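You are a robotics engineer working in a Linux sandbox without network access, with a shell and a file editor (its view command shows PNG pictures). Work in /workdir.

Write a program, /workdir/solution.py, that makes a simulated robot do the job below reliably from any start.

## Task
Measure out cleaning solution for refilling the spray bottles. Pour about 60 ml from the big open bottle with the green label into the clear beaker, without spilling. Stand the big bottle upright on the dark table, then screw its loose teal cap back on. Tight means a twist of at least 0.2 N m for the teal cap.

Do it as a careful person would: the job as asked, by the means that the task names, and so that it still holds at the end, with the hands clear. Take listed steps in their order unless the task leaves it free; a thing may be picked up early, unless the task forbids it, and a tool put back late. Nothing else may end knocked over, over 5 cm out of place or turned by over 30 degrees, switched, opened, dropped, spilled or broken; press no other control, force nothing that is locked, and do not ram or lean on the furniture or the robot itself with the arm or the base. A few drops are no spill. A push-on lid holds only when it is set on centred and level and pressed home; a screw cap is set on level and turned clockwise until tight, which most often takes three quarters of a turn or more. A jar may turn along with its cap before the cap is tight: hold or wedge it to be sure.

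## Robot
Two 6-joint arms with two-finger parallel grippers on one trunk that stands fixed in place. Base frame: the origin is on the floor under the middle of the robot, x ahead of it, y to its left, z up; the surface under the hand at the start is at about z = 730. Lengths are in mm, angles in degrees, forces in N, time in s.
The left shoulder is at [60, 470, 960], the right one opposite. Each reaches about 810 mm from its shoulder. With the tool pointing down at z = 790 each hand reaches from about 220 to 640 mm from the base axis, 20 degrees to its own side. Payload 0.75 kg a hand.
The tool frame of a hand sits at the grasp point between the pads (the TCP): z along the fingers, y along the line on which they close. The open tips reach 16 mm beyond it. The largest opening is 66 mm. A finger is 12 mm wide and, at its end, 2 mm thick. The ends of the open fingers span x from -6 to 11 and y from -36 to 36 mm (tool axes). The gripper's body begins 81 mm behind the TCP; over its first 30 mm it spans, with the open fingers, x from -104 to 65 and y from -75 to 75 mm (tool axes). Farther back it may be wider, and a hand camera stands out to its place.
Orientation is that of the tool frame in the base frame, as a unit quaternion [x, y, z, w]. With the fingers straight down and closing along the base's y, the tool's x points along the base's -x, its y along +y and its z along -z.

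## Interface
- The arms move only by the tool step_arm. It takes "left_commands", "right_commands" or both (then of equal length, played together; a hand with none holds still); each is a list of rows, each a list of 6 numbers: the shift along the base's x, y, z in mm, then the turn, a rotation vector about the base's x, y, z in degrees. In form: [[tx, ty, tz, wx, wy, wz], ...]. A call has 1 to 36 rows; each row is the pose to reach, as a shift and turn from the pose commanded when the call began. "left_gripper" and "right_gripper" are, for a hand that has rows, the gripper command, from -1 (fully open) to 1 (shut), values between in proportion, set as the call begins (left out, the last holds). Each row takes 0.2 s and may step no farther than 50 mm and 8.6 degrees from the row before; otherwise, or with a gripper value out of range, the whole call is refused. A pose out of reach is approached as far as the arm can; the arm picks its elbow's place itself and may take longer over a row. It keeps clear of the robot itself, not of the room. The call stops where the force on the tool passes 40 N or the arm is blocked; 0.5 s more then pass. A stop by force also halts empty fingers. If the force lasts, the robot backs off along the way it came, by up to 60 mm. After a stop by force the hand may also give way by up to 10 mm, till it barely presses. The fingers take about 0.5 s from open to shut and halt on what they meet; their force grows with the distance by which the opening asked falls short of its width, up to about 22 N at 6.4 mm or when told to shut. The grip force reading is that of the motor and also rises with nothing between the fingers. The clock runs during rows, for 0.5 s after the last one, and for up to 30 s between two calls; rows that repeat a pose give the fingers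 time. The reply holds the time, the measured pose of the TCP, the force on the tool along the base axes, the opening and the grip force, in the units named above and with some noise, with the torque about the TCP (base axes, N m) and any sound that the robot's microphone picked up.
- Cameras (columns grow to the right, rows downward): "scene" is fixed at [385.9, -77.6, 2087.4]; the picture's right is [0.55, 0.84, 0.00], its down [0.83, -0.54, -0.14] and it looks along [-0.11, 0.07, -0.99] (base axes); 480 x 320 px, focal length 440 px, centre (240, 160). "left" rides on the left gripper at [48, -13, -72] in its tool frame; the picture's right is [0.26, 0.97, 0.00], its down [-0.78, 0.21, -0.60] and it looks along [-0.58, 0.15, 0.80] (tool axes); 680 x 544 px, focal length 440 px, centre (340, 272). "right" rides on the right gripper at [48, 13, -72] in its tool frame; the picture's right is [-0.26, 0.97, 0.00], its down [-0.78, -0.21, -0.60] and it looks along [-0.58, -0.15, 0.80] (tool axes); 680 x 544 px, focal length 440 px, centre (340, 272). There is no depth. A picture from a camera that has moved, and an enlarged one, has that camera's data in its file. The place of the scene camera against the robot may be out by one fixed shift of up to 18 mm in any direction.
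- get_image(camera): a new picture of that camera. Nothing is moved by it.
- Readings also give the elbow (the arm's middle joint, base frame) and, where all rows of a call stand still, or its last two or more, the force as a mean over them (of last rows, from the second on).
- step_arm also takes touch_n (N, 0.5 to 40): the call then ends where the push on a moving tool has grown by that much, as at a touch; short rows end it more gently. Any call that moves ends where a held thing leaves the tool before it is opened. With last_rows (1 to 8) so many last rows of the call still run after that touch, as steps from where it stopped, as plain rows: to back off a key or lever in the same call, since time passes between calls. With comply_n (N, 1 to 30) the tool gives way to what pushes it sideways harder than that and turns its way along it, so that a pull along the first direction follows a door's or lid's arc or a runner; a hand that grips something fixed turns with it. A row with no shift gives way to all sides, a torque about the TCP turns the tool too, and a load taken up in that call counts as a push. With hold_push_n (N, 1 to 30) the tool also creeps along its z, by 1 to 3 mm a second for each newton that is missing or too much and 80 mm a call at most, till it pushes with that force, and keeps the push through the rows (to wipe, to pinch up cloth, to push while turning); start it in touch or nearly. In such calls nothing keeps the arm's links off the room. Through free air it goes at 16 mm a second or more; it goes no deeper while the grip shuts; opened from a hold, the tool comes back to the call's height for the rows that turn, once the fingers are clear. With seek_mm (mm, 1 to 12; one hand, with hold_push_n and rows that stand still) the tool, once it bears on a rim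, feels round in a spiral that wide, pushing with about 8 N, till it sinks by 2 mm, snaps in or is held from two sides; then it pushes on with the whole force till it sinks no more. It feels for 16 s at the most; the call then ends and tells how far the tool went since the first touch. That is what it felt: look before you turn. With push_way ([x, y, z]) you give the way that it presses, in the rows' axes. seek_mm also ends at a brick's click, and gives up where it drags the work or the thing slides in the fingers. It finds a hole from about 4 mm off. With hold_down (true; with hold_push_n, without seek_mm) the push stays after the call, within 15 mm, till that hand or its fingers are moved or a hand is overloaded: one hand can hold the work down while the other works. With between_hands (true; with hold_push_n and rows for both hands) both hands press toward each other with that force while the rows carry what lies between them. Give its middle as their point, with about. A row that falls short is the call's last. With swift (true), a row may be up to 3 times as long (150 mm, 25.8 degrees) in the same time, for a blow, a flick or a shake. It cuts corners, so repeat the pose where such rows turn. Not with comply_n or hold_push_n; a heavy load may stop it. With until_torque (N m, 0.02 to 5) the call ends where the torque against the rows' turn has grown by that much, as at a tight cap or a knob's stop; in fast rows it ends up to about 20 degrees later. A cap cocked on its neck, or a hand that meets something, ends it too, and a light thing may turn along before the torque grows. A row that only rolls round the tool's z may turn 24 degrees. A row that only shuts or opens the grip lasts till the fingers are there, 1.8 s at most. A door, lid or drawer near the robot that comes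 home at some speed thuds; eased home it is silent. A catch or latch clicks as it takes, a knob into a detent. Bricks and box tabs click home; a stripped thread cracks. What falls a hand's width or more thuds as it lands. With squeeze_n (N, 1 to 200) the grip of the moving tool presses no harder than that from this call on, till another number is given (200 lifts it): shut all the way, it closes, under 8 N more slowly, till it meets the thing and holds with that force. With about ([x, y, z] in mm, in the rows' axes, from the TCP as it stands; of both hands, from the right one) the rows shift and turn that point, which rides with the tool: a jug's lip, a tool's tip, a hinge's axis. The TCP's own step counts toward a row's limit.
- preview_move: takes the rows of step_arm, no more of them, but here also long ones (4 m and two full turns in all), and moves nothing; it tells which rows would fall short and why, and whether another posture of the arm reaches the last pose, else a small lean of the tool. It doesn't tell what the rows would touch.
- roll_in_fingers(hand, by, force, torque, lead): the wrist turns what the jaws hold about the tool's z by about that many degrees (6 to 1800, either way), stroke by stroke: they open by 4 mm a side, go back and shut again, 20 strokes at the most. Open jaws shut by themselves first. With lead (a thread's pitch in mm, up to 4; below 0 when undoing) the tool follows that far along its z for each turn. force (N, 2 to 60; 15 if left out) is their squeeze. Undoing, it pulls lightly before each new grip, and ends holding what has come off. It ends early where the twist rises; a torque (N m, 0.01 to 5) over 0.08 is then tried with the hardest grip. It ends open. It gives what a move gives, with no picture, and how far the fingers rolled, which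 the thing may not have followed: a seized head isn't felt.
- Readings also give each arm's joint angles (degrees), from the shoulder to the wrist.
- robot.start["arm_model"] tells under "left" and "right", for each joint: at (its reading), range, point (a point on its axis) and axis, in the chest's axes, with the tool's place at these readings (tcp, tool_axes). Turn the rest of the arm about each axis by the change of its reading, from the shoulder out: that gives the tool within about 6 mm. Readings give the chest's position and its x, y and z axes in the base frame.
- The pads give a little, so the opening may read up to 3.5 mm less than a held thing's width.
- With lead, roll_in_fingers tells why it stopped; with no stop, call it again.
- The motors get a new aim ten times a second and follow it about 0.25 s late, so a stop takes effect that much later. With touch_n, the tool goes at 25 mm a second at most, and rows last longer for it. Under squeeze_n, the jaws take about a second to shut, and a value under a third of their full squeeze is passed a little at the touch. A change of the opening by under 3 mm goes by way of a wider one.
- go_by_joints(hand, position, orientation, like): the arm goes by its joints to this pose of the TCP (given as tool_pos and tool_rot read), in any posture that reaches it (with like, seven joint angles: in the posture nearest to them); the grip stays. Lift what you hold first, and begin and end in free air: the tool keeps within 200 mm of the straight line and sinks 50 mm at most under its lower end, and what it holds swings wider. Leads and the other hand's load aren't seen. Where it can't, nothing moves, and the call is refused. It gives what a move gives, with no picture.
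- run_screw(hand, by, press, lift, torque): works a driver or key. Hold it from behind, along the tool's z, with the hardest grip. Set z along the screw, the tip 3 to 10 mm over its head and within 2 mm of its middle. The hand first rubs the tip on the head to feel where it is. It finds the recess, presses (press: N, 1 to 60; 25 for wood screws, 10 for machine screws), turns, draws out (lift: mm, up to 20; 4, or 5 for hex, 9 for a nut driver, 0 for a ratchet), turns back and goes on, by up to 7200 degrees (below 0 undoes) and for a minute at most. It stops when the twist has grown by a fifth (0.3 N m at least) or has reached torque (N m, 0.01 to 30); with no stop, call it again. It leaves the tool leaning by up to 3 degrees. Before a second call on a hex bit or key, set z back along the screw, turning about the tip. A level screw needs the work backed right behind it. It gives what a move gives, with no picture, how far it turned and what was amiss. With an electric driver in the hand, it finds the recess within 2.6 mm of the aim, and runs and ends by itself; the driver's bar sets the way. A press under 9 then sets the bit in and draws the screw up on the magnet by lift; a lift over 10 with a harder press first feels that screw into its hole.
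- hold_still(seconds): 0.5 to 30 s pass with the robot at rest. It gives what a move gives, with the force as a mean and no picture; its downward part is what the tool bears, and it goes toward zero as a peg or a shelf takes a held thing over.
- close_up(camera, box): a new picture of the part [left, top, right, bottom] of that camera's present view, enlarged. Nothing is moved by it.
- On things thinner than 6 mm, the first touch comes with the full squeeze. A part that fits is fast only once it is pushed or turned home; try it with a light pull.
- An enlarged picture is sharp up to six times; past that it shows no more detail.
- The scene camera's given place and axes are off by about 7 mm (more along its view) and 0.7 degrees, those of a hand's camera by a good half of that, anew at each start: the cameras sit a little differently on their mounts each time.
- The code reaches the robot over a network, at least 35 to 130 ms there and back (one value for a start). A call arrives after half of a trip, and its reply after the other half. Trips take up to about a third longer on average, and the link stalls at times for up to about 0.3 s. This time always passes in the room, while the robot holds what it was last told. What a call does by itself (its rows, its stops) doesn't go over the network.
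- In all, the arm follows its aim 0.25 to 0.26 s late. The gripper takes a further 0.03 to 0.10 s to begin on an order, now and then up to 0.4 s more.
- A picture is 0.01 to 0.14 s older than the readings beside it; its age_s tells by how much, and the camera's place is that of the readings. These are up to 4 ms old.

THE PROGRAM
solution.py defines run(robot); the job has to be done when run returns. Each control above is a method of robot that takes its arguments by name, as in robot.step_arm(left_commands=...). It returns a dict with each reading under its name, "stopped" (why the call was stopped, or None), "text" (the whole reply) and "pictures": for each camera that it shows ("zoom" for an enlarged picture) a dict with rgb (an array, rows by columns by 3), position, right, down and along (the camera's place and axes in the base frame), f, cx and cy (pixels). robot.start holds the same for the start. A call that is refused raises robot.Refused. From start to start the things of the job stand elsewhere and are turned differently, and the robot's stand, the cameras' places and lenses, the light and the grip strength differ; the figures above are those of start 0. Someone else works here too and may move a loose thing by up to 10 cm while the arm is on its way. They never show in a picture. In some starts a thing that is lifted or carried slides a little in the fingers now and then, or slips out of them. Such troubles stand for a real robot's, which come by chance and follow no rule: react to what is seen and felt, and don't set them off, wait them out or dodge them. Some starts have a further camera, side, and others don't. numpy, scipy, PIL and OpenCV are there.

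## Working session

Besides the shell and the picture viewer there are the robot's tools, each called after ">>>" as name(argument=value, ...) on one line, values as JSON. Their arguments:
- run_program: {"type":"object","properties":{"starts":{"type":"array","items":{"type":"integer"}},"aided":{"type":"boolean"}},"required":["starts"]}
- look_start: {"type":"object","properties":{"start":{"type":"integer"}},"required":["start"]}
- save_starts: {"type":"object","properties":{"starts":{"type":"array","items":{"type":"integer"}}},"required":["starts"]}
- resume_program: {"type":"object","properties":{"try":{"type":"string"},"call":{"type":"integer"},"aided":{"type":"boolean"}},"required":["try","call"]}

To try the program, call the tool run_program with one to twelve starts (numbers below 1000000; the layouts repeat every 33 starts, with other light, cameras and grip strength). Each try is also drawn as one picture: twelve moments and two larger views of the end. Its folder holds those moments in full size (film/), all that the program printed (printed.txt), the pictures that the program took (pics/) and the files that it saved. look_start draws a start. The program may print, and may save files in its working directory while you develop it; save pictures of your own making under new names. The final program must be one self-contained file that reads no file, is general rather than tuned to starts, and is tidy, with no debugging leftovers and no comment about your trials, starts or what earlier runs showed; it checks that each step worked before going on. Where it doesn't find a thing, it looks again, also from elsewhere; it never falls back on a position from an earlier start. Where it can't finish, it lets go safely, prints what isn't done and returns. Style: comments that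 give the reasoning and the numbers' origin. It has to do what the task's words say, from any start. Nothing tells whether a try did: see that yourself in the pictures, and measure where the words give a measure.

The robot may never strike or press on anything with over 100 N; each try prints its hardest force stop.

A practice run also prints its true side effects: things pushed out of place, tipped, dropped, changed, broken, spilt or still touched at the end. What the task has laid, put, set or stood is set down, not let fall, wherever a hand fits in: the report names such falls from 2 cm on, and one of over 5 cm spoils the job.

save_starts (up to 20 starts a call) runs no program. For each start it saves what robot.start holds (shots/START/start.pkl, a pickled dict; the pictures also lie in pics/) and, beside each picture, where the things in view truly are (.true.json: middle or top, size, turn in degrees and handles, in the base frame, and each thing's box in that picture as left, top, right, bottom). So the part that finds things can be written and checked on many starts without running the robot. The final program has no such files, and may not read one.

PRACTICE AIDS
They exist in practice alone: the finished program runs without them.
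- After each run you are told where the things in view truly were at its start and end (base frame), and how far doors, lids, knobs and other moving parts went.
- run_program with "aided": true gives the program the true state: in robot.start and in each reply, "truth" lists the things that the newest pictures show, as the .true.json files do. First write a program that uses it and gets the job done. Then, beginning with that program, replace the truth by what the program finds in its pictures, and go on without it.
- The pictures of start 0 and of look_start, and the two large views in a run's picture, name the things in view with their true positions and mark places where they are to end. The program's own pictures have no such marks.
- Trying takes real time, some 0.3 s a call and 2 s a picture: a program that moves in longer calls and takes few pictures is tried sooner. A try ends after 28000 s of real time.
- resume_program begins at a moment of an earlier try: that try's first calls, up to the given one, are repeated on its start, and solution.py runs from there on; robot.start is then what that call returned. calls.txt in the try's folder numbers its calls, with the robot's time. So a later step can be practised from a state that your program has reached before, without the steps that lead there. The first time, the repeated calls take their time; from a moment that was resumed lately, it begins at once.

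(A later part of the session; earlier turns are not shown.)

```bash
cd /workdir && cat src/30_calibration.py src/40_survey.py src/50_finding.py src/55_outline.py
```

```text
# ---------------------------------------------------------------- edges

def log_colours(view, sigma=0.8):
    """Logarithms make contrast independent of light and exposure; 8 damps the grain in the dark."""
    return blur(np.log(view.rgb.astype(np.float32) + 8), sigma)


def line_points(view, first, last, count):
    """Pixels along a straight edge in space, and their normals."""
    pixels = view.project(first + (last - first) * np.linspace(0.1, 0.9, count)[:, None])
    along = unit(pixels[-1] - pixels[0])
    return pixels, np.tile([-along[1], along[0]], (count, 1))


def steps_across(image, pixels, normals, reach, spacing=0.5):
    """The offsets, and at each the image's step over 2 px along the normals."""
    offsets = np.arange(-reach, reach + 0.01, spacing)
    places = pixels[:, None] + offsets[:, None] * normals[:, None]
    return offsets, sample(image, places + normals[:, None]) - sample(image, places - normals[:, None])


# ---------------------------------------------------------------- the fingers in their own camera

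TIP_Z = 16.0               # given: the tips reach this far beyond the TCP
TIP_X = 3.1                # their middle lies this far to the camera's side of it (measured)


def finger_edges(width):
    """The straight edges that outline the fingers in the hand's camera (tool frame), as
    triangulated from pictures at three openings: the tip, the inner side and the back."""
    edges = []
    for side in (-1, 1):
        tip = np.array([TIP_X, side * width / 2, TIP_Z])
        edges += [(tip + [4.9, 0, 0], tip - [4.9, 0, 0]),
                  (tip - [4.9, 0, 0], tip + [-19.5, side * 4.1, -40]),
                  (tip + [4.9, side * 2.6, 0], tip + [11.9, side * 18.1, -35])]
    return edges


def finger_mask(arm, picture, width, margin=7):
    """Where the fingers hide the picture."""
    view = View(picture, arm.camera_place, arm.camera_axes)
    mask = np.zeros(view.rgb.shape[:2], np.uint8)
    edges = finger_edges(width)
    for tip, inner, back in (edges[:3], edges[3:]):
        corners = [view.project(np.array(edge)) for edge in (inner, back)]
        outline = [pixel for first, last in corners for pixel in (first, first + 10 * (last - first))]
        cv2.fillConvexPoly(mask, cv2.convexHull(np.int32(outline + [view.project(tip[0])])), 1)
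    return cv2.distanceTransform(1 - mask, cv2.DIST_L2, 3) < margin * view.f / 440


def find_finger_edges(arm, pictures, width):
    """Pixels on each finger edge. The fingers stay put while the background changes, so their
    edges add up over the pictures."""
    image = blur(np.mean([np.log(p["rgb"].astype(np.float32).mean(2) + 8) for p in pictures], 0), 1.0)
    edges = finger_edges(width)

    def outline(place):
        view = View(pictures[0], place, arm.camera_axes)
        pixels, normals = map(np.concatenate, zip(*[line_points(view, *edge, 12) for edge in edges]))
        middles = view.project([[0, -width / 2 - 8, -5], [0, width / 2 + 8, -5]]).repeat(36, 0)
        return pixels, normals * np.sign(((pixels - middles) * normals).sum(1))[:, None], view.inside(pixels, 4)

    place = arm.camera_place
    for reach, spacing in ((12, 1.5), (1.5, 0.5)):     # the mount is off by about 4 mm
        smooth = blur(image, 1.5 * spacing)
        shifts = np.mgrid[(slice(-reach, reach + 0.01, spacing),) * 3].reshape(3, -1).T
        pixels, normals, seen = outline(place)
        # Over so few millimetres the pixels move in proportion.
        motion = np.stack([outline(place + axis)[0] - outline(place - axis)[0] for axis in np.eye(3)]) / 2
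        places = (pixels + np.einsum("sa,apc->spc", shifts, motion))[:, seen]
        steps = sample(smooth, places + 2 * normals[seen]) - sample(smooth, places - 2 * normals[seen])
        place = place + shifts[np.clip(steps, 0, 0.4).sum(1).argmax()]
    pixels, normals, seen = outline(place)
    offsets, steps = steps_across(image, pixels, normals, 4, 0.2)
    found = pixels + offsets[steps.argmax(1)][:, None] * normals
    good = seen & (steps.max(1) > 0.05)
    return [(edge, found[k * 12:k * 12 + 12][good[k * 12:k * 12 + 12]]) for k, edge in enumerate(edges)]


# ---------------------------------------------------------------- the table seen from above

PLAN_CORNER = np.array([130.0, -700.0])    # the plan covers what the arms can reach of the table
PLAN_MM = 1.5                              # a pixel's size; its rows run along x, its columns along y
PLAN_SHAPE = (560, 940)


def plan_pixels(points):
    return (np.asarray(points, float)[..., 1::-1] - PLAN_CORNER[::-1]) / PLAN_MM


def plan_points(pixels, z=TABLE_Z):
    flat = PLAN_CORNER + np.asarray(pixels, float)[..., ::-1] * PLAN_MM
    return np.concatenate([flat, np.full_like(flat[..., :1], z)], -1)


def to_plan(view, image, z=TABLE_Z):
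    """The image laid on the level plane at height z, and where the view shows that plane."""
    camera = np.array([[view.f, 0, view.centre[0]], [0, view.f, view.centre[1]], [0, 0, 1]])
    origin = np.append(PLAN_CORNER, z) - view.position
    mapping = camera @ view.axes @ np.column_stack([[0, PLAN_MM, 0], [PLAN_MM, 0, 0], origin])
    flags = cv2.INTER_LINEAR | cv2.WARP_INVERSE_MAP
    plan = cv2.warpPerspective(image, mapping, PLAN_SHAPE[::-1], flags=flags, borderMode=cv2.BORDER_REPLICATE)
    usable = (view.steep & ~view.hidden).astype(np.float32)
    return plan, cv2.warpPerspective(usable, mapping, PLAN_SHAPE[::-1], flags=flags) > 0.99


def masked_blur(image, mask, sigma):
    mask = mask.astype(np.float32)
    return blur(image * mask, sigma) / (blur(mask, sigma) + 1e-6)


def marbling(view):
    """The table's pattern of 3 to 15 mm at even contrast, and where it shows. Contrast over 5 %
    comes from things or glare, which differ from view to view."""
    grey, seen = to_plan(view, blur(view.rgb.astype(np.float32).sum(2), 0.6))
    grey = np.log(grey + 10)
    pattern = masked_blur(grey, seen, 1.0) - masked_blur(grey, seen, 4.0)
    contrast = np.sqrt(masked_blur(pattern ** 2, seen, 5.0))
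    seen &= contrast < 0.05
    return (np.clip(pattern / (contrast + 0.002), -2.5, 2.5) * seen).astype(np.float32), seen


def match_marbling(view, table, reach_mm, half=16):
    """Pairs of a pixel in the view and the pixel of the table's plan that shows the same spot."""
    pattern, seen = marbling(view)
    reach = int(reach_mm / PLAN_MM)
    padded = np.pad(table, reach)
    pairs = []
    for row in range(half, PLAN_SHAPE[0] - half, half):
        for column in range(half, PLAN_SHAPE[1] - half, half):
            patch = np.s_[row - half:row + half + 1, column - half:column + half + 1]
            if seen[patch].mean() < 0.8 or np.count_nonzero(table[patch]) < 2 * half ** 2:
                continue
            window = padded[row - half:row + half + 2 * reach + 1, column - half:column + half + 2 * reach + 1]
            likeness = cv2.matchTemplate(window, pattern[patch], cv2.TM_CCORR) / (pattern[patch] ** 2).sum()
            j, i = np.unravel_index(likeness.argmax(), likeness.shape)
            if likeness[j, i] > 0.35 and 0 < min(i, j) and max(i, j) < 2 * reach:
                fine = [(a - c) / (2 * (a - 2 * b + c) - 1e-9)        # the top of a parabola
                        for a, b, c in (likeness[j, i - 1:i + 2], likeness[j - 1:j + 2, i])]
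                pairs.append([column, row, column + i - reach + fine[0], row + j - reach + fine[1]])
    pairs = np.array(pairs).reshape(-1, 4)
    if len(pairs) >= 12:
        _, agree = cv2.findHomography(pairs[:, :2], pairs[:, 2:], cv2.RANSAC, 1.5)
        if agree is not None and agree.sum() >= 12:
            pairs = pairs[agree.ravel() > 0]
            return view.project(plan_points(pairs[:, :2])), pairs[:, 2:]
    return np.zeros((0, 2)), np.zeros((0, 2))


def calibrate(body, tiles, shots):
    """Find the errors of the joints' readings and of the three cameras' places.

    The readings are off by up to 6 degrees, mostly as a fixed offset in each joint. The hands'
    cameras see the same marbling as the scene camera (tiles), so the offsets are those that make
    all views (shots: arm, readings, picture) agree; the fingers tie each camera to its tool."""
    scene = body.scene
    patterns = [marbling(body.scene_view(tile)) for tile in tiles]
    table = (sum(p for p, _ in patterns) / np.maximum(sum(s.astype(int) for _, s in patterns), 1)).astype(np.float32)
    arms = list(body.arms.values())
    mounts = [(arm.camera_place, arm.camera_axes) for arm in arms]
    fingers = [find_finger_edges(arm, [s[2] for s in shots if s[0] is arm], arm.read("width")) for arm in arms]
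    # The stated sizes of the errors (mm, degrees): scene camera; each arm's joints, camera and base.
    spread = np.array([15] * 3 + [0.7] * 3 + ([1.5, 1, 1, 3, 3, 3] + [4] * 3 + [0.4] * 3 + [1.5] * 3) * 2)

    def apply(errors):
        body.scene = View(scene.picture, scene.position + errors[:3], scene.axes @ turn(errors[3:6]))
        for arm, (place, axes), own in zip(arms, mounts, errors[6:].reshape(2, 15)):
            arm.offsets[JOINTS], arm.base_shift = own[:6], own[12:]
            arm.camera_place, arm.camera_axes = place + own[6:9], axes @ turn(own[9:12])

    def misfit(errors, matches):
        apply(errors)
        parts = [errors / spread]
        for (arm, angles, picture), (pixels, scene_pixels) in zip(shots, matches):
            # One picture's matches share its small unmodelled error, so many count for little more than few.
            weight = min(1.0, 5 / np.sqrt(len(pixels) + 1))
            spots = body.scene.on_plane(scene_pixels, TABLE_Z)
            parts.append(weight * (arm.view(picture, angles).project(spots) - pixels).ravel())
        for arm, edges in zip(arms, fingers):
            view = View(body.robot.start["pictures"][arm.hand], arm.camera_place, arm.camera_axes)
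            for edge, pixels in edges:
                ends, normals = line_points(view, *edge, 2)
                parts.append((pixels - ends[0]) @ normals[0])
        return np.concatenate(parts)

    errors = np.zeros(len(spread))
    for reach in (66, 12):         # at first 6 degrees and the scene camera's shift may add up
        fitted, matches = body.scene, []
        for arm, angles, picture in shots:
            view = arm.view(picture, angles)
            # The table's plan was drawn with the scene camera as given: shift the view into that frame.
            middle = fitted.on_plane(fitted.centre, TABLE_Z)
            view = View(picture, scene.on_plane(scene.centre, TABLE_Z) + (view.position - middle), view.axes)
            view.hidden = finger_mask(arm, picture, arm.read("width"))
            pixels, spots = match_marbling(view, table, reach)
            matches.append((pixels, scene.project(plan_points(spots))))
        errors = least_squares(misfit, errors, args=(matches,), loss="soft_l1", x_scale=spread, max_nfev=30).x
        apply(errors)
    for arm in arms:
        misses = [np.median(np.linalg.norm(
            arm.view(picture, angles).project(body.scene.on_plane(spots, TABLE_Z)) - pixels, axis=1))
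            for (own, angles, picture), (pixels, spots) in zip(shots, matches) if own is arm and len(pixels)]
        if np.count_nonzero(np.array(misses) < 2) < 3:       # a good fit leaves about half a pixel
            apply(np.zeros(len(spread)))
            raise Failure("the %s hand's views don't agree with the scene camera's" % arm.hand)
    return errors, matches, misfit(errors, matches)


# ---------------------------------------------------------------- looking over the table

# x, y, z, yaw and pitch of the left tool (the right one's are mirrored). Together they show every
# spot in reach from three sides or more, and move all joints. The tips stay 200 mm over the table.
LOOKOUTS = [(380, 380, 1000, 35, 100), (380, 330, 1080, -20, 95), (330, 300, 1050, -90, 105),
            (470, 250, 990, -80, 95), (380, 130, 1010, -10, 92), (420, 200, 1020, -150, 100),
            (400, 120, 950, -40, 80), (330, 120, 950, -110, 115), (400, 420, 1000, 10, 80)]


def park(arm):
    """Fingers down in front of the shoulder, where the arm hides little and is in no one's way."""
    arm.jump(np.array([300, arm.shoulder[1], 1100]), tool_axes(0, 90), OVERHAND)


def scene_tiles(body):
    """The scene camera's whole view in nine close-ups, three times as sharp."""
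    height, width = body.scene.rgb.shape[:2]
    return [body.close_up("scene", np.array([i, j, i + 1, j + 1]) * ([width / 3, height / 3] * 2))
            for i in range(3) for j in range(3)]


def tour(arm, lookouts):
    """Shots (arm, readings, picture) from the lookouts."""
    side, shots = np.sign(arm.shoulder[1]), []
    for x, y, z, yaw, pitch in lookouts:
        pose = np.array([x, side * y, z]), tool_axes(side * yaw, pitch)
        if arm.solve(*pose, OVERHAND) is not None:
            arm.jump(*pose, OVERHAND)
            arm.call("hold_still", seconds=0.5)
            picture = arm.look().picture
            shots.append((arm, arm.angles(picture), picture))
    park(arm)
    return shots


def shot_view(arm, angles, picture):
    view = arm.view(picture, angles)
    view.hidden = finger_mask(arm, picture, arm.read("width"))
    return view
# ---------------------------------------------------------------- finding the things

PLAN_GRID = plan_points(np.mgrid[:PLAN_SHAPE[0], :PLAN_SHAPE[1]][::-1].transpose(1, 2, 0))
IN_REACH = (PLAN_GRID[..., 0] > PLATE_X) & (np.hypot(PLAN_GRID[..., 0], PLAN_GRID[..., 1]) < 790) & (abs(PLAN_GRID[..., 1]) < 530)


def teal(colours):
    """The cap has 1.5 to 4 times as much green as red, the table 0.85 times."""
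    red, green, blue = np.moveaxis(colours, -1, 0)
    return (green > red + 0.2) & (blue > red + 0.1) & (blue < green + 0.1)


def greenness(colours):
    """0.1 on the table and on clear or white things, 0.4 on the solution, more on the label. A warm
    or cold cast leaves it alone."""
    return 2 * colours[..., 1] - colours[..., 0] - colours[..., 2]


class Survey:
    """What a set of views shows. Glare, shadows and what stands in front differ from view to view,
    so a thing is where all views, laid on the plane at its height, agree."""

    def __init__(self, views):
        self.views, self.colours, self.tables = [], [], []
        for view in views:
            colours = log_colours(view)
            plan, seen = to_plan(view, colours)
            # The table is brown, dark, and most of what is in reach.
            brown = plan[seen & IN_REACH & (plan[..., 0] > plan[..., 2] + 0.2) & (plan[..., 1] < np.log(150))]
            if len(brown) > 2000:
                self.views.append(view)
                self.colours.append(colours)
                self.tables.append(np.median(brown, 0))

    def vote(self, masks, height):
        """For each spot at this height: in how many views the mask is set, and how many show it."""
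        votes, count = np.zeros(PLAN_SHAPE, np.float32), np.zeros(PLAN_SHAPE, np.float32)
        for view, mask in zip(self.views, masks):
            plan, seen = to_plan(view, mask.astype(np.float32), TABLE_Z + height)
            votes += plan * seen
            count += seen
        return votes, count

    def share(self, masks, height):
        """The share of the views in which the mask is set; one view alone can't make it more than half."""
        votes, count = self.vote(masks, height)
        return votes / np.maximum(count, 2)

    def blob(self, masks, heights, radius, allowed):
        """The place that the masks fill out to this radius and not far beyond, with a score up to 1."""
        share = np.min([self.share(masks, height) for height in heights], 0)
        full = (share > 0.7).astype(np.float32)
        beyond = (2.5 ** 2 * disc_mean(full, 2.5 * radius) - 1.7 ** 2 * disc_mean(full, 1.7 * radius)) / (2.5 ** 2 - 1.7 ** 2)
        return peak(disc_mean(share, radius) - 3 * beyond, allowed)

    def bottle(self, allowed):
        masks = [greenness(colours - table) > 0.17 for colours, table in zip(self.colours, self.tables)]
        return self.blob(masks, (15, 65), 29, allowed)

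    def cap(self, allowed):
        return self.blob([teal(colours) for colours in self.colours], (4, 14), 11, allowed)

    def beaker(self, allowed):
        """Clear as it is, it shows as two rings: its rim and its foot."""
        score = 0
        for radius, height in BEAKER.parts[0]:
            field, count = np.zeros(PLAN_SHAPE, np.complex64), np.zeros(PLAN_SHAPE, np.float32)
            for view, colours in zip(self.views, self.colours):
                plan, seen = to_plan(view, colours.mean(2), TABLE_Z + height)
                slope = cv2.Sobel(plan, -1, 1, 0) + 1j * cv2.Sobel(plan, -1, 0, 1)
                # Squaring makes dark-to-light and light-to-dark edges alike; the marbling stays under 0.3.
                field += seen * slope ** 2 / (np.abs(slope) ** 2 + 0.3 ** 2)
                count += seen
            field /= np.maximum(count, 2)
            rows, columns = np.mgrid[-28:29, -28:29]
            ring = np.exp(-(np.hypot(rows, columns) - radius / PLAN_MM) ** 2 / 2)
            ring = ring * np.exp(2j * np.arctan2(rows, columns)) / ring.sum()
            score = score + np.sqrt(np.maximum(
                cv2.filter2D(field.real, -1, ring.real) + cv2.filter2D(field.imag, -1, ring.imag), 0)) / 2
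        return peak(score ** 2, allowed)

    def ground(self):
        """Plans of the table, of what lies or stands on it, and of what stands tall."""
        others, things = [], []
        for colours, table in zip(self.colours, self.tables):
            change = colours - table
            light = change.mean(2)
            others.append((light > 0.3) | (np.abs(change - light[..., None]).max(2) > 0.13))
            # Glare is light too, but has no sharp edges.
            sharp = np.hypot(cv2.Sobel(colours, -1, 1, 0), cv2.Sobel(colours, -1, 0, 1)).max(2) > 0.5
            things.append(cv2.morphologyEx((others[-1] & widen(sharp, 4)).view(np.uint8), cv2.MORPH_CLOSE, disc(5)))
        votes, count = self.vote(others, 0)
        bare = ((votes < 0.4 * count) & (count >= 2) & (PLAN_GRID[..., 0] > PLATE_X)).view(np.uint8)
        _, labels, sizes, _ = cv2.connectedComponentsWithStats(cv2.morphologyEx(bare, cv2.MORPH_OPEN, disc(10)))
        table = np.zeros(PLAN_SHAPE, np.uint8)
        if len(sizes) > 1:
            largest = (labels == 1 + sizes[1:, cv2.CC_STAT_AREA].argmax()).view(np.uint8)
            cv2.fillConvexPoly(table, cv2.convexHull(cv2.findNonZero(largest)), 1)
        table = ~widen(table == 0, 5)
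        # A clear bottle shows little of its wall, but its foot and, straight over that, its head.
        feet, heads = (disc_mean(self.share(things, height), 6) > 0.68 for height in (2, 88))
        tall = widen(heads & widen(feet & table, 3), 8)
        return table, tall | (disc_mean(votes / np.maximum(count, 2), 6) > 0.6), tall


def disc(radius):
    return cv2.getStructuringElement(cv2.MORPH_ELLIPSE, (2 * int(radius) + 1,) * 2)


def widen(mask, pixels):
    return cv2.dilate(mask.view(np.uint8), disc(pixels)) > 0


def disc_mean(plan, radius):
    kernel = disc(radius / PLAN_MM).astype(np.float32)
    return cv2.filter2D(plan, -1, kernel / kernel.sum())


def peak(score, allowed):
    score = np.where(allowed, score, -1)
    row, column = np.unravel_index(score.argmax(), score.shape)
    return plan_points([column, row]), float(score[row, column])


def near(place, radius):
    return np.linalg.norm(PLAN_GRID[..., :2] - place[:2], axis=-1) < radius


# ---------------------------------------------------------------- fitting outlines

def edge_field(view, shape):
    """Each pixel's edge as a vector of twice its angle, so that dark-to-light and light-to-dark count
    alike, and of length up to 1, so that a faint edge of glass counts nearly as much as a shadow's."""
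    image = log_colours(view, 1.0)
    if shape is CAP:               # its colour tells it from its shadow and from the fingers
        image = np.clip(image[..., 1:2] - image[..., :1], 0, 0.5)
    slope = np.atleast_3d(cv2.Sobel(image, -1, 1, 0) + 1j * cv2.Sobel(image, -1, 0, 1)) / 8
    power = (np.abs(slope) ** 2).sum(2)
    grain = 0.05 ** 2 if shape is CAP else max(6 * np.median(power), 0.015 ** 2)
    field = (slope ** 2).sum(2) / (power + grain) * ~view.hidden
    return np.dstack([field.real, field.imag]).astype(np.float32)


def fit_outline(views, shape, foot, reach, axes=np.eye(3)):
    """Shift the shape, by up to reach (three lengths along its axes), till its outline lies on edges
    in all views. Returns its foot, and the share of its outline that edges bear out."""
    fields = [edge_field(view, shape) for view in views]
    reach = np.array(reach, float)
    while True:
        spacing = reach.max() / 6
        shifts = np.stack(np.meshgrid(*[spacing * np.arange(-n, n + 1) for n in np.ceil(reach / spacing - 0.01)]), -1)
        shifts = shifts.reshape(-1, 3) @ axes.T
        score, count, last = np.zeros(len(shifts)), 0, spacing < 0.25
        for view, field in zip(views, fields):
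            points, normals = shape.outline(view, foot, axes)
            seen = view.shows(view.project(points), 2)
            if seen.any():
                points, (across, down) = points[seen], normals[seen].T
                size = view.f / np.median((points - view.position) @ view.axes[2])      # pixels a millimetre
                edges = sample(blur(field, np.clip(0.5 * spacing * size, 0.7, 12)), view.project(points + shifts[:, None]))
                score += edges[..., 0] @ (across ** 2 - down ** 2) + edges[..., 1] @ (2 * across * down)
                count += len(points)
        foot = foot + shifts[score.argmax()]
        if last:
            return foot, score.max() / max(count, 30)
        reach = np.minimum(reach, 2 * spacing)


def tab_bearing(view, foot):
    """The line from the flip lid's hinge to its tab: there the cap's outline bulges, by 1 and 2 mm."""
    points, normals = CAP.outline(view, foot, np.eye(3))
    size = view.f / np.linalg.norm(foot - view.position)
    normals *= np.sign(((view.project(points) - view.project(points.mean(0))) * normals).sum(1))[:, None]
    pixels = view.project(points)[:, None] + size * np.linspace(-1, 3, 17)[:, None] * normals[:, None]
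    colours = log_colours(view)
    tint = np.clip(sample(colours[..., 1] - colours[..., 0], pixels), 0, 0.3)
    bearings = np.arctan2(*(points - foot)[:, 1::-1].T)
    bulge = tint.sum(1)[view.shows(pixels).all(1)]
    return np.degrees(np.angle((bulge - bulge.mean()) @ np.exp(2j * bearings[view.shows(pixels).all(1)]))) / 2
```

```bash
cd /workdir && cat src/60_table.py src/70_grasps.py
```

```text
# ---------------------------------------------------------------- the table and the room on it

TALL, LOW = 125.0, 35.0        # what is taken for the height of other things: spray bottles, and flat things
NEEDED, AMPLE = 8.0, 30.0      # room (mm): the least that covers the errors, and more than which is no better
SURE = 0.3                     # of a thing's outline, edges bear out 0.5 or more if it is there, else 0.3 at most


class Table:
    """Where the things of the job stand, and what else is in the way."""

    def __init__(self, body, survey):
        self.body = body
        self.places, self.doubts, self.tab = {}, {}, 0.0
        allowed, own = IN_REACH, np.zeros(PLAN_SHAPE, bool)
        # The least scores lie midway between those of the thing itself and of anything else.
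        for shape, find, least in ((BOTTLE, survey.bottle, 0.55), (CAP, survey.cap, 0.45), (BEAKER, survey.beaker, 0.35)):
            place, score = find(allowed)
            if score < least:
                raise Failure("the %s wasn't found" % shape.name)
            self.places[shape] = place
            allowed = allowed & ~near(place, shape.radius + 10)
            own |= near(place, shape.radius + 18)
        top, occupied, tall = survey.ground()
        self.to_edge = distances(~top)
        self.clutter = [(TALL, distances(tall & ~own)), (LOW, distances(occupied & top & ~own))]
        self.check(self.places, 10)
        self.find_tab()

    def clearance(self, points, radii=0.0, without=()):
        """The least gap between some balls and the robot's plate or what stands on the table."""
        heights = points[:, 2] - TABLE_Z
        gaps = [np.maximum(points[:, 0] - PLATE_X, points[:, 2] - PLATE_TOP)]
        gaps += [np.maximum(sample(plan, plan_pixels(points)), heights - top) for top, plan in self.clutter]
        for shape, place in self.places.items():
            if shape not in without:
                radius = shape.radius + self.doubts.get(shape, 0)
                gaps.append(np.maximum(np.linalg.norm((points - place)[:, :2], axis=1) - radius, heights - shape.height))
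        return (np.min(gaps, 0) - radii).min()

    def rooms(self, arm, poses, posture, without=(), load=None, other=None):
        """The room of an arm, step by step on the straight lines through these poses. The load is
        given as points in the tool frame, the other arm as balls."""
        angles = posture
        for position, axes in poses[:1] + [pose for ends in zip(poses, poses[1:]) for pose in line(*ends, 40, 20)]:
            before, angles = angles, arm.solve(position, axes, angles)
            if angles is None or (before is not posture and np.abs(angles - before).max() > 90):
                yield -np.inf
                return
            points, radii = arm.solid(angles)
            yield min(arm.ease(angles), self.clearance(points, radii, without))
            yield 2.5 * (points[len(FINGER_ENDS):, 2].min() - TABLE_Z)       # heights are known best
            if load is not None:
                yield self.clearance(position + load @ axes.T, 0, without)
            if other is not None:
                yield (cdist(points, other[0]) - radii[:, None] - other[1]).min() - 15       # both may be off

    def standing_room(self, shape):
        """The room round a thing at its place, from the table's edge too."""
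        edge = sample(self.to_edge, plan_pixels(self.places[shape])[None])[0] - shape.radius
        return min(edge, self.clearance(self.places[shape] + shape.mesh(), 0, [shape]))

    def imagine(self, shape, place):
        """The table as it would be with this thing at that place."""
        table = copy(self)
        table.places = {**self.places, shape: place}
        return table

    def locate(self, shape, views, foot, reach, part=None):
        """A thing's foot, by its outline or a part of that in these views."""
        found, support = fit_outline(views, part or shape, foot, reach)
        note("locate", shape.name, len(self.body.robot.log) - 1, found - foot, support)
        if support < SURE:
            self.doubts[shape] = 100.0             # as far as someone may have moved it
            raise Failure("the %s isn't where it was" % shape.name)
        return found

    def scene_view(self, point, radius):
        """The scene camera's close-up, with what the arms hide marked."""
        view = self.body.look(point, radius)
        mask = np.zeros(view.hidden.shape, np.uint8)
        for arm in self.body.arms.values():
            points, radii = arm.solid(arm.angles())
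            sizes = (radii + 16) * view.f / ((points - view.position) @ view.axes[2])
            for pixel, size in zip(view.project(points), sizes):
                cv2.circle(mask, (int(pixel[0]), int(pixel[1])), int(size), 1, -1)
        view.hidden = mask > 0
        return view

    def check(self, shapes, reach=8):
        """See from above that these things are still at their places, unless an arm hides them."""
        for shape in shapes:
            foot = self.places[shape]
            view = self.scene_view(foot + UP * shape.height / 2, shape.radius + shape.height / 4 + reach)
            note("seen", shape.name, view.shows(view.project(shape.outline(view, foot, np.eye(3))[0])).mean())
            if view.shows(view.project(shape.outline(view, foot, np.eye(3))[0])).mean() > 0.4:
                self.places[shape] = self.locate(shape, [view], foot, (reach, reach, 0))

    def check_standing(self):
        """Check all things that no hand holds, and that aren't known to have gone."""
        held = [arm.grasp.shape for arm in self.body.arms.values() if arm.grasp]
        self.check([shape for shape in self.places if shape not in held and shape not in self.doubts])

    def find_tab(self):
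        self.tab = tab_bearing(self.scene_view(self.places[CAP] + 12 * UP, 25), self.places[CAP])


def distances(mask):
    """For each spot of the plan, the distance to the mask in mm."""
    return np.minimum(cv2.distanceTransform((~mask).view(np.uint8), cv2.DIST_L2, 5) * PLAN_MM, 1000)


def choose(options, rooms, enough=NEEDED):
    """Of the options (cost, choice), the choice whose least room less its cost is greatest, and that
    room; no choice if none has enough room."""
    best, best_room, best_score = None, -np.inf, -np.inf
    for cost, choice in sorted(options, key=lambda option: option[0]):
        least, needed = AMPLE, max(enough, best_score + cost + 2)
        if least < needed:
            break
        for room in rooms(choice):
            least = min(least, room)
            if least < needed:
                break
        else:
            best, best_room, best_score = choice, least, least - cost
    return best, best_room


# ---------------------------------------------------------------- taking things and putting them down

class Grasp:
    """A way for an arm to hold a thing. Its poses are given for the place of the thing's foot."""

    def __init__(self, arm, shape, axes):
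        self.arm, self.shape, self.axes = arm, shape, axes

    def turned(self, degrees):
        """The same hold on the thing, turned with it about the vertical."""
        return type(self)(self.arm, self.shape, turn(UP * degrees) @ self.axes)

    def load(self):
        """The thing as points in the tool frame."""
        return (self.shape.mesh() - self.pose(np.zeros(3))[0]) @ self.axes

    def solid(self, table):
        return self.arm.solid(self.arm.solve(*self.pose(table.places[self.shape]), self.posture))

    def way(self, table, start, end, enough=NEEDED):
        """Poses up, across and down with the thing: as low as there is room, in case it slips. The
        greater heights clear the spray bottles and the big bottle."""
        options = []
        for lift in (20, 55, 145, 180):
            z = max(self.pose(above(end[0], lift))[0][2], start[0][2], end[0][2])
            options.append((lift / 15, [start] + [(np.append(p[:2], z), axes) for p, axes in (start, end)] + [end]))
        return choose(options, lambda way: table.rooms(self.arm, way, self.posture, [self.shape], self.load()), enough)

    def plan_setting(self, table, start, then):
        """The turned hold in which the thing is brought from a pose to its place on the table then."""
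        foot = then.places[self.shape]
        swing = bearing(foot - self.arm.shoulder) - bearing(start[0] - self.arm.shoulder)

        def rooms(grasp):
            yield from grasp.rooms(then)
            yield grasp.way(table, start, grasp.pose(foot))[1]

        return choose([(abs(off) / 10, self.turned(swing + off)) for off in range(-90, 91, 15)], rooms)

    def close(self):
        self.arm.grasp = self
        self.arm.set_grip(1)
        note("close", self.shape.name, self.arm.read("width"))
        self.check_hold()

    def holds(self):
        return self.widths[0] < self.arm.read("width") < self.widths[1]

    def check_hold(self):
        if not self.holds():
            raise Failure("the %s hand has no hold of the %s" % (self.arm.hand, self.shape.name))

    def carry(self, table, end):
        """Carry the thing to a pose, stopping on the way to see that the other things have stayed put."""
        # The arm is never quite where it was planned to be; the way need be no freer than its ends.
        ends = [self.arm.pose(), end]
        enough = min(min(table.rooms(self.arm, [pose], self.posture, [self.shape], self.load())) for pose in ends)
        way, _ = self.way(table, *ends, min(enough, NEEDED) - 3)
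        if way is None:
            raise Failure("there is no free way for the %s" % self.shape.name)
        for pose in way[1:]:
            if np.linalg.norm(pose[0] - self.arm.pose()[0]) > 5:
                table.check_standing()
                self.arm.move(*pose, step=15)          # 75 mm a second: the liquid hardly sloshes
                self.check_hold()

    def put(self, table, foot):
        """Set the thing down and let go once the table bears it."""
        self.carry(table, self.pose(foot + 18 * UP))
        position = self.pose(foot)[0]
        if not self.arm.press(position, position[2] - 15, 6):
            raise Failure("the %s found no footing" % self.shape.name)
        note("put", self.arm.pose()[0] - position)
        table.places[self.shape] = foot
        self.release()
        table.check([self.shape], 20)

    def release(self):
        self.arm.relax()
        self.arm.set_grip(-1)
        self.arm.grasp = None
        withdraw(self.arm)


def withdraw(arm):
    """Take the open hand straight up and out of the way; a steep one goes back along its fingers."""
    position, axes = arm.pose()
    out = -axes[:, 2] if axes[2, 2] < -0.75 else UP
    height = position[2] - TABLE_Z
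    if height < 200:
        arm.shift(out / out[2] * (200 - height), step=12)
    if height < 250:
        arm.shift(60 * UP + 30 * heading(bearing(arm.shoulder - position)))
    park(arm)


class SideGrasp(Grasp):
    """The bottle held by its body, the fingers nearly level. They come down on either side of it:
    their gap is 66 mm at the tips but 71 mm farther back, and the bottle is 64 mm wide."""

    posture, widths = SIDEWAYS, (53, 63)           # the opening reads 58 to 60 on the bottle
    # At this height and pitch the camera clears the table by 12 mm, and the stalk stays under a
    # hand that turns the cap.
    HEIGHT, PITCH = 78.0, 8.0
    DEPTH = 8.0                # the bottle's axis lies this far behind the TCP, mid-way along the pads
    # The looks on the way: distance back, height, and how far off the bottle may then be. The camera
    # looks upward, so it must be this low; the first look is from beyond where the bottle could be moved to.
    LOOKS = [(140, 172, 15), (60, 160, 6), (0, 145, 4)]

    def pose(self, foot, back=0.0, height=HEIGHT):
        return foot + height * UP + (self.DEPTH - back) * heading(bearing(self.axes[:, 2])), self.axes

    def hover(self, foot):
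        return self.pose(foot, self.LOOKS[0][0], 280)

    def rooms(self, table):
        foot = table.places[BOTTLE]
        for way in ([self.pose(foot), self.pose(foot, 0, 220)],
                    [self.hover(foot)] + [self.pose(foot, *look[:2]) for look in self.LOOKS]):
            yield from table.rooms(self.arm, way, SIDEWAYS, [BOTTLE])

    @classmethod
    def options(cls, arm, foot):
        """Straight from the shoulder is best, since the wrist then needn't bend sideways."""
        return [(abs(off) / 4, cls(arm, BOTTLE, tool_axes(bearing(foot - arm.shoulder) + off, cls.PITCH)))
                for off in range(-60, 61, 10)]

    @classmethod
    def plan(cls, table, arms):
        options = [option for arm in arms for option in cls.options(arm, table.places[BOTTLE])]
        return choose(options, lambda grasp: grasp.rooms(table))

    def take(self, table):
        arm, foot = self.arm, table.places[BOTTLE]
        arm.jump(*self.hover(foot), SIDEWAYS)
        for back, height, reach in self.LOOKS:
            table.check([shape for shape in table.places if shape is not BOTTLE or back > 100])
            arm.move(*self.pose(foot, back, height))
            foot = table.locate(BOTTLE, [arm.look()], foot, (reach,) * 3)
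        arm.move(*self.pose(foot, 0, 135), step=5)     # the fingers are still beside the narrower shoulder
        arm.centre(self.pose(foot, 0, arm.pose()[0][2] - foot[2])[0])
        note("over", (self.pose(foot, 0, 135)[0] - arm.pose()[0]) @ self.axes)
        arm.move(self.pose(foot)[0] - self.axes[:, 1] * ((self.pose(foot)[0] - arm.pose()[0]) @ self.axes[:, 1]), step=7)
        note("down", (self.pose(foot)[0] - arm.pose()[0]) @ self.axes)
        if np.linalg.norm(arm.pose()[0] - self.pose(foot)[0]) > 8:
            raise Failure("the fingers didn't get down round the bottle")
        self.close()


class Pinch(Grasp):
    """The cap, or the bottle by its neck, held from above between the fingertips."""

    posture, widths = OVERHAND, (17, 30)           # the neck is 23 mm wide, the cap 26
    POINT = np.array([1.0, 0, 10])                 # the middle of the pads' ends, in the tool frame
    HEIGHTS = {CAP: 11.0, BOTTLE: 149.0}           # the cap's ribbed skirt; the neck
    LOOKS = [(90, 12), (45, 5), (22, 3)]           # distance back, and how far off the thing may then be
    LEANS = (0, -12, 12, -24, 24, -36, 36)

    def pose(self, foot, back=0.0):
        return foot + self.HEIGHTS[self.shape] * UP - self.axes @ (self.POINT + [0, 0, back]), self.axes

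    def hover(self, foot):
        """With the tips well over the tallest thing, the bottle."""
        return self.pose(foot, max(110, (TABLE_Z + 200 - self.pose(foot)[0][2]) / -self.axes[2, 2]))

    def rooms(self, table, other=None):
        foot = table.places[self.shape]
        return table.rooms(self.arm, [self.pose(foot), self.hover(foot)], OVERHAND, [self.shape], other=other)

    @classmethod
    def options(cls, table, arms, shape, leans=LEANS):
        """Upright is best. A finger on the cap's tab would lift its lid a little, the more so in screwing."""
        options = []
        for yaw in range(0, 360, 15):
            on_tab = np.cos(np.radians(yaw + 90 - table.tab)) ** 2 * (shape is CAP)
            options += [(abs(lean) / 3 + 12 * on_tab, cls(arm, shape, tool_axes(yaw, 90 - lean)))
                        for arm in arms for lean in leans if on_tab < 0.45 or len(leans) > 1]
        return options

    @classmethod
    def plan(cls, table, arms, shape, leans=LEANS, other=None):
        return choose(cls.options(table, arms, shape, leans), lambda pinch: pinch.rooms(table, other))

    def take(self, table):
        arm, foot = self.arm, table.places[self.shape]
        arm.jump(*self.hover(foot), OVERHAND)
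        table.check_standing()
        for back, reach in self.LOOKS:
            arm.move(*self.pose(foot, back), step=back / 5)
            foot = table.locate(self.shape, [arm.look()], foot, (reach, reach, 0))
        arm.move(*self.pose(foot), step=4)
        arm.centre(self.pose(foot)[0])
        note("down", (self.pose(foot)[0] - arm.pose()[0]) @ self.axes)
        if np.linalg.norm(arm.pose()[0] - self.pose(foot)[0]) > 6:
            raise Failure("the fingers didn't get down round the %s" % self.shape.name)
        self.close()


def spots(x, y, reach):
    """Places on the table round an ideal one, each with its cost."""
    shifts = np.mgrid[-reach:reach + 1:25, -reach:reach + 1:25].reshape(2, -1).T
    return [(np.linalg.norm(shift) / 12, above(shift + [x, y], 0)) for shift in shifts if np.linalg.norm(shift) <= reach]


def plan_spot(table, grasp, start, options, rooms):
    """Of these spots, the best to which the thing can be brought from a pose and at which the table
    then has the given rooms; and the hold in which it arrives."""
    def all_rooms(spot):
        then = table.imagine(grasp.shape, spot)
        yield then.standing_room(grasp.shape) - 5
        yield from rooms(then)
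        yield grasp.plan_setting(table, start, then)[1]

    spot, _ = choose(options, all_rooms)
    return None if spot is None else (grasp.plan_setting(table, start, table.imagine(grasp.shape, spot))[0], spot)
```

```bash
cd /workdir && cat src/80_pour.py src/85_cap.py
```

```text
# ---------------------------------------------------------------- pouring

WANTED_ML = 60.0


class Gauge:
    """The free hand's camera on the beaker. Seen from a little above, the far wall is green up to the liquid's level."""

    RADIUS, FLOOR = 32.9, 0.5      # the beaker's inside, by its marks: 25 ml are 7.35 mm apart
    ML_PER_MM = np.pi * RADIUS ** 2 / 1000
    HEIGHTS = np.arange(0, 50, 0.2)

    def __init__(self, table, arm, known_ml):
        self.table, self.arm = table, arm
        self.foot = table.places[BEAKER]
        self.foot = table.locate(BEAKER, [self.look(75)], self.foot, (14, 14, 10))
        self.refit()
        # What shows behind the wall, and its marks, are taken off; what was poured before is not.
        self.empty = self.profile(self.look())
        wet = self.HEIGHTS < (known_ml / self.ML_PER_MM + 5 if known_ml else 0)
        self.empty[wet] = np.median(self.empty[~wet])

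    def look(self, radius=60):
        return self.arm.look(self.foot + 45 * UP, radius)

    def refit(self):
        self.foot = self.table.locate(BEAKER, [self.look()], self.foot, (3, 3, 3))

    def profile(self, view):
        away = bearing(self.foot - view.position)
        wall = self.foot + self.RADIUS * np.array([heading(away + off) for off in range(-50, 51, 4)])
        pixels = view.project(wall + self.HEIGHTS[:, None, None] * UP)
        return np.median(sample(greenness(log_colours(view)), pixels), 1)      # the stream covers few of them

    def read(self):
        """The millilitres in the beaker. The level is where the green falls to half."""
        green = self.profile(self.look()) - self.empty
        level = self.HEIGHTS[np.cumsum(green - max(np.percentile(green, 95), 0.15) / 2).argmax()]
        return max(level - self.FLOOR, 0) * self.ML_PER_MM


class Pour:
    """The bottle is held beside the beaker and rolled about the fingers' axis, which takes one joint only."""

    # At the usual 84 degrees of tilt, the mouth's middle is this high and this far short of the
    # beaker's: the bottle's shoulder then clears the rim by 14 mm, and the stream, which lands up to
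    # 25 mm beyond the lip, has the same room as a dribble.
    TILT, HEIGHT, SHORT = 84.0, 139.0, 12.0
    DRY_TILT, LAST_TILT = 62.0, 97.0       # the stream begins near 80 degrees; by 97 most would be out
    # From the pictures to the stream's end: their age, the arm's delay and the fall are 0.9 s, and
    # the next look would come 1.1 s later.
    LATE_S = 0.9 + 1.1 / 2

    def __init__(self, grasp, sense):
        self.grasp, self.arm, self.sense = grasp, grasp.arm, sense
        self.mouth = (BOTTLE.height * UP - grasp.pose(np.zeros(3))[0]) @ grasp.axes      # in the tool frame
        self.volume = 0.0

    def axes(self, tilt):
        return self.grasp.axes @ turn([0, 0, self.sense * tilt])

    def pose(self, beaker, tilt=0.0):
        axes = self.axes(self.TILT)
        way = heading(bearing(axes @ self.grasp.axes[2]))
        return beaker + self.HEIGHT * UP - self.SHORT * way - axes @ self.mouth, self.axes(tilt)

    def solid(self, table):
        """The arm and the bottle as balls, upright and tilted."""
        points, radii = [], []
        for tilt in (0, 45, 90):
            position, axes = self.pose(table.places[BEAKER], tilt)
            arm_points, arm_radii = self.arm.solid(self.arm.solve(position, axes, SIDEWAYS))
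            points += [arm_points, position + self.grasp.load() @ axes.T]
            radii += [arm_radii, np.zeros(len(points[-1]))]
        return np.vstack(points), np.concatenate(radii)

    def plan_watch(self, table):
        """A hover and a pose from which the other hand's camera sees the beaker from the side. It looks
        35 degrees higher than the fingers point, and should see the liquid from under 30 degrees."""
        arm, beaker, options = self.arm.other, table.places[BEAKER], []
        for off in range(-60, 61, 15):
            yaw = bearing(beaker - arm.shoulder) + off
            for back, height in ((290, 150), (230, 130), (350, 175), (420, 200), (290, 190)):
                position, axes = above(beaker, height) - back * heading(yaw), tool_axes(yaw, 50)
                options.append((abs(off) / 5 + abs(back - 290) / 15 + abs(height - 150) / 10,
                                [(above(position, 260), axes), (position, axes)]))
        pourer = self.solid(table)

        def rooms(poses):
            sight = np.linspace(poses[1][0] + poses[1][1] @ arm.camera_place, above(beaker, 15), 20)[:-2]
            yield table.clearance(sight, 0, [BOTTLE, BEAKER])
            yield (cdist(sight, pourer[0]) - pourer[1]).min()
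            yield from table.rooms(arm, poses, OVERHAND, [BOTTLE], other=pourer)

        return choose(options, rooms)

    @classmethod
    def plan(cls, table, arm, start):
        """Tilting towards the other arm is best: that looks into the beaker with the bottle behind it."""
        beaker = table.places[BEAKER]

        def rooms(pour):
            tilting = [pour.pose(beaker, 95), pour.pose(beaker)]
            yield from table.rooms(arm, tilting, SIDEWAYS, [BOTTLE, BEAKER], pour.grasp.load())
            yield pour.grasp.way(table, start, pour.pose(beaker))[1] + 10      # it ends 20 mm from the beaker
            yield pour.plan_watch(table)[1]

        return choose([(cost + 8 * (sense * arm.shoulder[1] < 0), cls(grasp, sense))
                       for cost, grasp in SideGrasp.options(arm, beaker) for sense in (1, -1)], rooms)

    def tilt(self):
        return self.sense * roll_of(self.arm)

    def tilt_to(self, tilt, step):
        self.arm.roll(self.sense * (tilt - self.tilt()), step)

    def aim(self, table, gauge):
        """See where the mouth truly is, from above and from the side, and bring it to its place."""
        for within in (5, 7, 9, 12):       # the stream has 20 mm to spare all round
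            position, axes = self.arm.pose()
            mouth, frame = position + axes @ self.mouth, axes @ self.grasp.axes.T
            beaker = table.places[BEAKER]
            side = gauge.arm.look(mouth + gauge.foot - beaker, 65)
            side.position += beaker - gauge.foot               # so that both cameras agree on the beaker
            foot = mouth - BOTTLE.height * frame[:, 2]
            found, support = fit_outline([table.body.look(mouth, 65), side], HEAD, foot, (20, 20, 20), frame)
            note("mouth", len(table.body.robot.log) - 1, (found - foot) @ axes, support)
            if support < SURE - 0.1:
                raise Failure("the bottle's mouth isn't to be seen")
            self.mouth = self.mouth + (found - foot) @ axes
            tilted = axes @ turn([0, 0, self.sense * (self.TILT - self.tilt())])
            error = self.pose(beaker)[0] + self.axes(self.TILT) @ self.mouth - (position + tilted @ self.mouth)
            note("aim", error)
            if np.linalg.norm(error[:2]) < within and -2 * within < error[2] < within / 2:
                return
            # The loaded shoulder sticks at a small lift, but follows well on the way down.
            self.arm.move(position + error + 25 * UP, axes, step=6)
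            self.arm.move(position + error + 2 * UP, axes, step=5)
        raise Failure("the bottle's mouth doesn't get over the beaker")

    def stream(self, gauge):
        """Tilt on by small steps while the flow is weak, till what is under way makes up the rest."""
        times, volumes, step = [], [], 0.0
        for _ in range(60):
            self.arm.roll(self.sense * step)       # even if it is none: pictures don't tell the time
            self.grasp.check_hold()
            self.volume = gauge.read()
            if self.volume < 6:                    # the first 10 ml hardly show
                step = 1.2
            else:
                # Waves put a reading up to 4 ml off, and three readings span one wave.
                self.volume = np.mean([self.volume, gauge.read(), gauge.read()])
                times.append(self.arm.body.readings["time_s"])
                volumes.append(self.volume)
                flow = np.polyfit(times[-3:], volumes[-3:], 1)[0] if len(times) > 1 else 0.0
                note("flow", flow)
                if self.volume + self.LATE_S * flow > WANTED_ML:
                    return
                # At a fixed tilt the flow dies away in about 4 s; a degree more lets out 12 ml more.
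                weak = len(times) > 2 and step == 0 and self.volume + 4 * flow < WANTED_ML + 2
                step = 0.6 * weak
            note("pour", len(self.arm.body.robot.log) - 1, self.arm.body.readings["time_s"], self.tilt(), self.volume, step)
            if self.tilt() > self.LAST_TILT:
                return

    def run(self, gauge):
        """Pour, measure at rest, and top up if it is short."""
        tilt = self.DRY_TILT + 8
        for _ in range(4):
            self.tilt_to(tilt, 2.5)
            gauge.refit()
            self.stream(gauge)
            tilt = self.tilt() - 0.5
            self.arm.roll(-self.sense * 16)
            self.arm.call("hold_still", seconds=2)
            gauge.refit()
            self.volume = np.median([gauge.read() for _ in range(3)])
            note("rest", self.volume)
            if self.volume > WANTED_ML - 4 or tilt + 0.5 > self.LAST_TILT:
                return


def roll_of(arm):
    """How far a hand that points sideways is rolled from level, about its z."""
    x, y, _ = arm.pose()[1][2]
    return np.degrees(np.arctan2(y, -x))


# ---------------------------------------------------------------- capping

NECK_GAP = 50.0                # a held cap this far over the neck leaves the camera a view of it
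# Measured: a centred cap sinks 8.6 mm over the neck before the thread, whose pitch is 3 mm, takes it.
SINK, THREAD_PITCH = 8.6, 3.0
ROLL_LIMIT = 168.0             # of the last joint, with some degrees to spare
# 0.2 N m are asked for. The twist grows by 0.015 N m a degree once the cap is home, and the
# fingers slip at about 0.5.
TIGHT_NM = 0.34


def capping_rooms(table, turner):
    """For one hand to turn the cap on the bottle's neck, and the other to hold the bottle."""
    for gap in (NECK_GAP, -12):
        pose = Pinch(turner, CAP, tool_axes(0, 90)).pose(table.places[BOTTLE] + (BOTTLE.height + gap) * UP)
        yield from table.rooms(turner, [pose], OVERHAND, [BOTTLE, CAP])
    yield SideGrasp.plan(table, [turner.other])[1]


def upright(arm):
    """The tool's axes turned straight down."""
    return tool_axes(bearing(arm.pose()[1][:, 1]) - 90, 90)


def cap_in_hand(arm):
    """The held cap's foot in the tool frame."""
    position, axes = arm.pose()
    expected = Pinch.POINT + [0, 0, Pinch.HEIGHTS[CAP]]
    foot, support = fit_outline([arm.look()], CAP, position + axes @ expected, (6, 2, 6), axes * [-1, 1, -1])
    note("held", len(arm.body.robot.log) - 1, (foot - position) @ axes - expected, support)
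    if support < SURE:
        raise Failure("the cap doesn't sit level in the fingers")
    return (foot - position) @ axes


def bring_cap(table, pinch):
    """Bring the held cap over the neck, with the wrist wound back for screwing. Returns the neck's top,
    seen from two opposite sides, which cancels the errors of the hand's camera."""
    arm, foot = pinch.arm, table.places[BOTTLE]
    arm.move(*pinch.hover(table.places[CAP]), step=15)
    pinch.check_hold()
    arm.roll(-arm.rolled())
    arm.move(*Pinch(arm, CAP, upright(arm)).pose(foot + (BOTTLE.height + NECK_GAP) * UP))
    views = []
    for rolled in (10, -ROLL_LIMIT):
        arm.roll(rolled - arm.rolled(), hold=1)
        pinch.check_hold()
        views.append(arm.look(foot + 150 * UP, 26))
        views[-1].hidden |= widen(teal(log_colours(views[-1])), 6)
    return table.locate(BOTTLE, views, foot, (9, 9, 6), NECK) + BOTTLE.height * UP


def seat_cap(pinch, neck):
    """Lower the cap till it has sunk over the neck. It slides in from 2 mm off; if it stays on the
    rim, it is lifted and tried a little to the side."""
    arm = pinch.arm
    for aside in [np.zeros(3)] + [2 * heading(yaw) for yaw in range(0, 360, 90)]:
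        held, axes = cap_in_hand(arm), upright(arm)
        on_rim = neck + aside - axes @ held
        arm.move(on_rim + 14 * UP, axes, step=8)
        arm.move(on_rim + 4 * UP, axes, step=3)
        arm.centre(on_rim)
        note("over neck", on_rim - arm.pose()[0])
        arm.press(on_rim, on_rim[2] - SINK - 8, 6)
        note("pressed", arm.pose()[0] - on_rim)
        pinch.check_hold()
        if on_rim[2] - arm.pose()[0][2] > SINK / 2:
            return
        arm.move(on_rim + 25 * UP, axes, step=5)
    raise Failure("the cap doesn't go over the neck")


def screw_cap(pinch):
    """Turn clockwise till the twist has grown enough over that of the free thread."""
    arm, twists, turned = pinch.arm, [], 0.0
    position = arm.pose()[0]
    while turned < 1000:
        # Light pressure starts the thread, and the hand follows it down.
        arm.follow([(position - (2 + THREAD_PITCH * turned / 360) * UP, upright(arm))], free=False)
        for _ in range(6):
            free = np.median(twists[:12]) if len(twists) > 3 else 0.1
            step = 5 if twists and twists[-1] > free + 0.06 else 15
            if arm.rolled() + step > ROLL_LIMIT:
                # Half a turn back, the fingers again miss the tab and the hinge.
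                arm.relax()
                arm.set_grip(-0.3)
                arm.roll(-180)
                pinch.close()
            arm.roll(step, step=8.1, hold=1)
            turned += step
            twists.append(np.array(arm.read("torque")) @ -arm.pose()[1][:, 2])
            note("turn", turned, twists[-1], arm.pose()[0] - position, arm.read("width"))
            pinch.check_hold()
            if twists[-1] > free + TIGHT_NM or (len(twists) > 8 and min(twists[-5:]) > free + 0.24):
                return turned
    raise Failure("the cap doesn't get tight")
```

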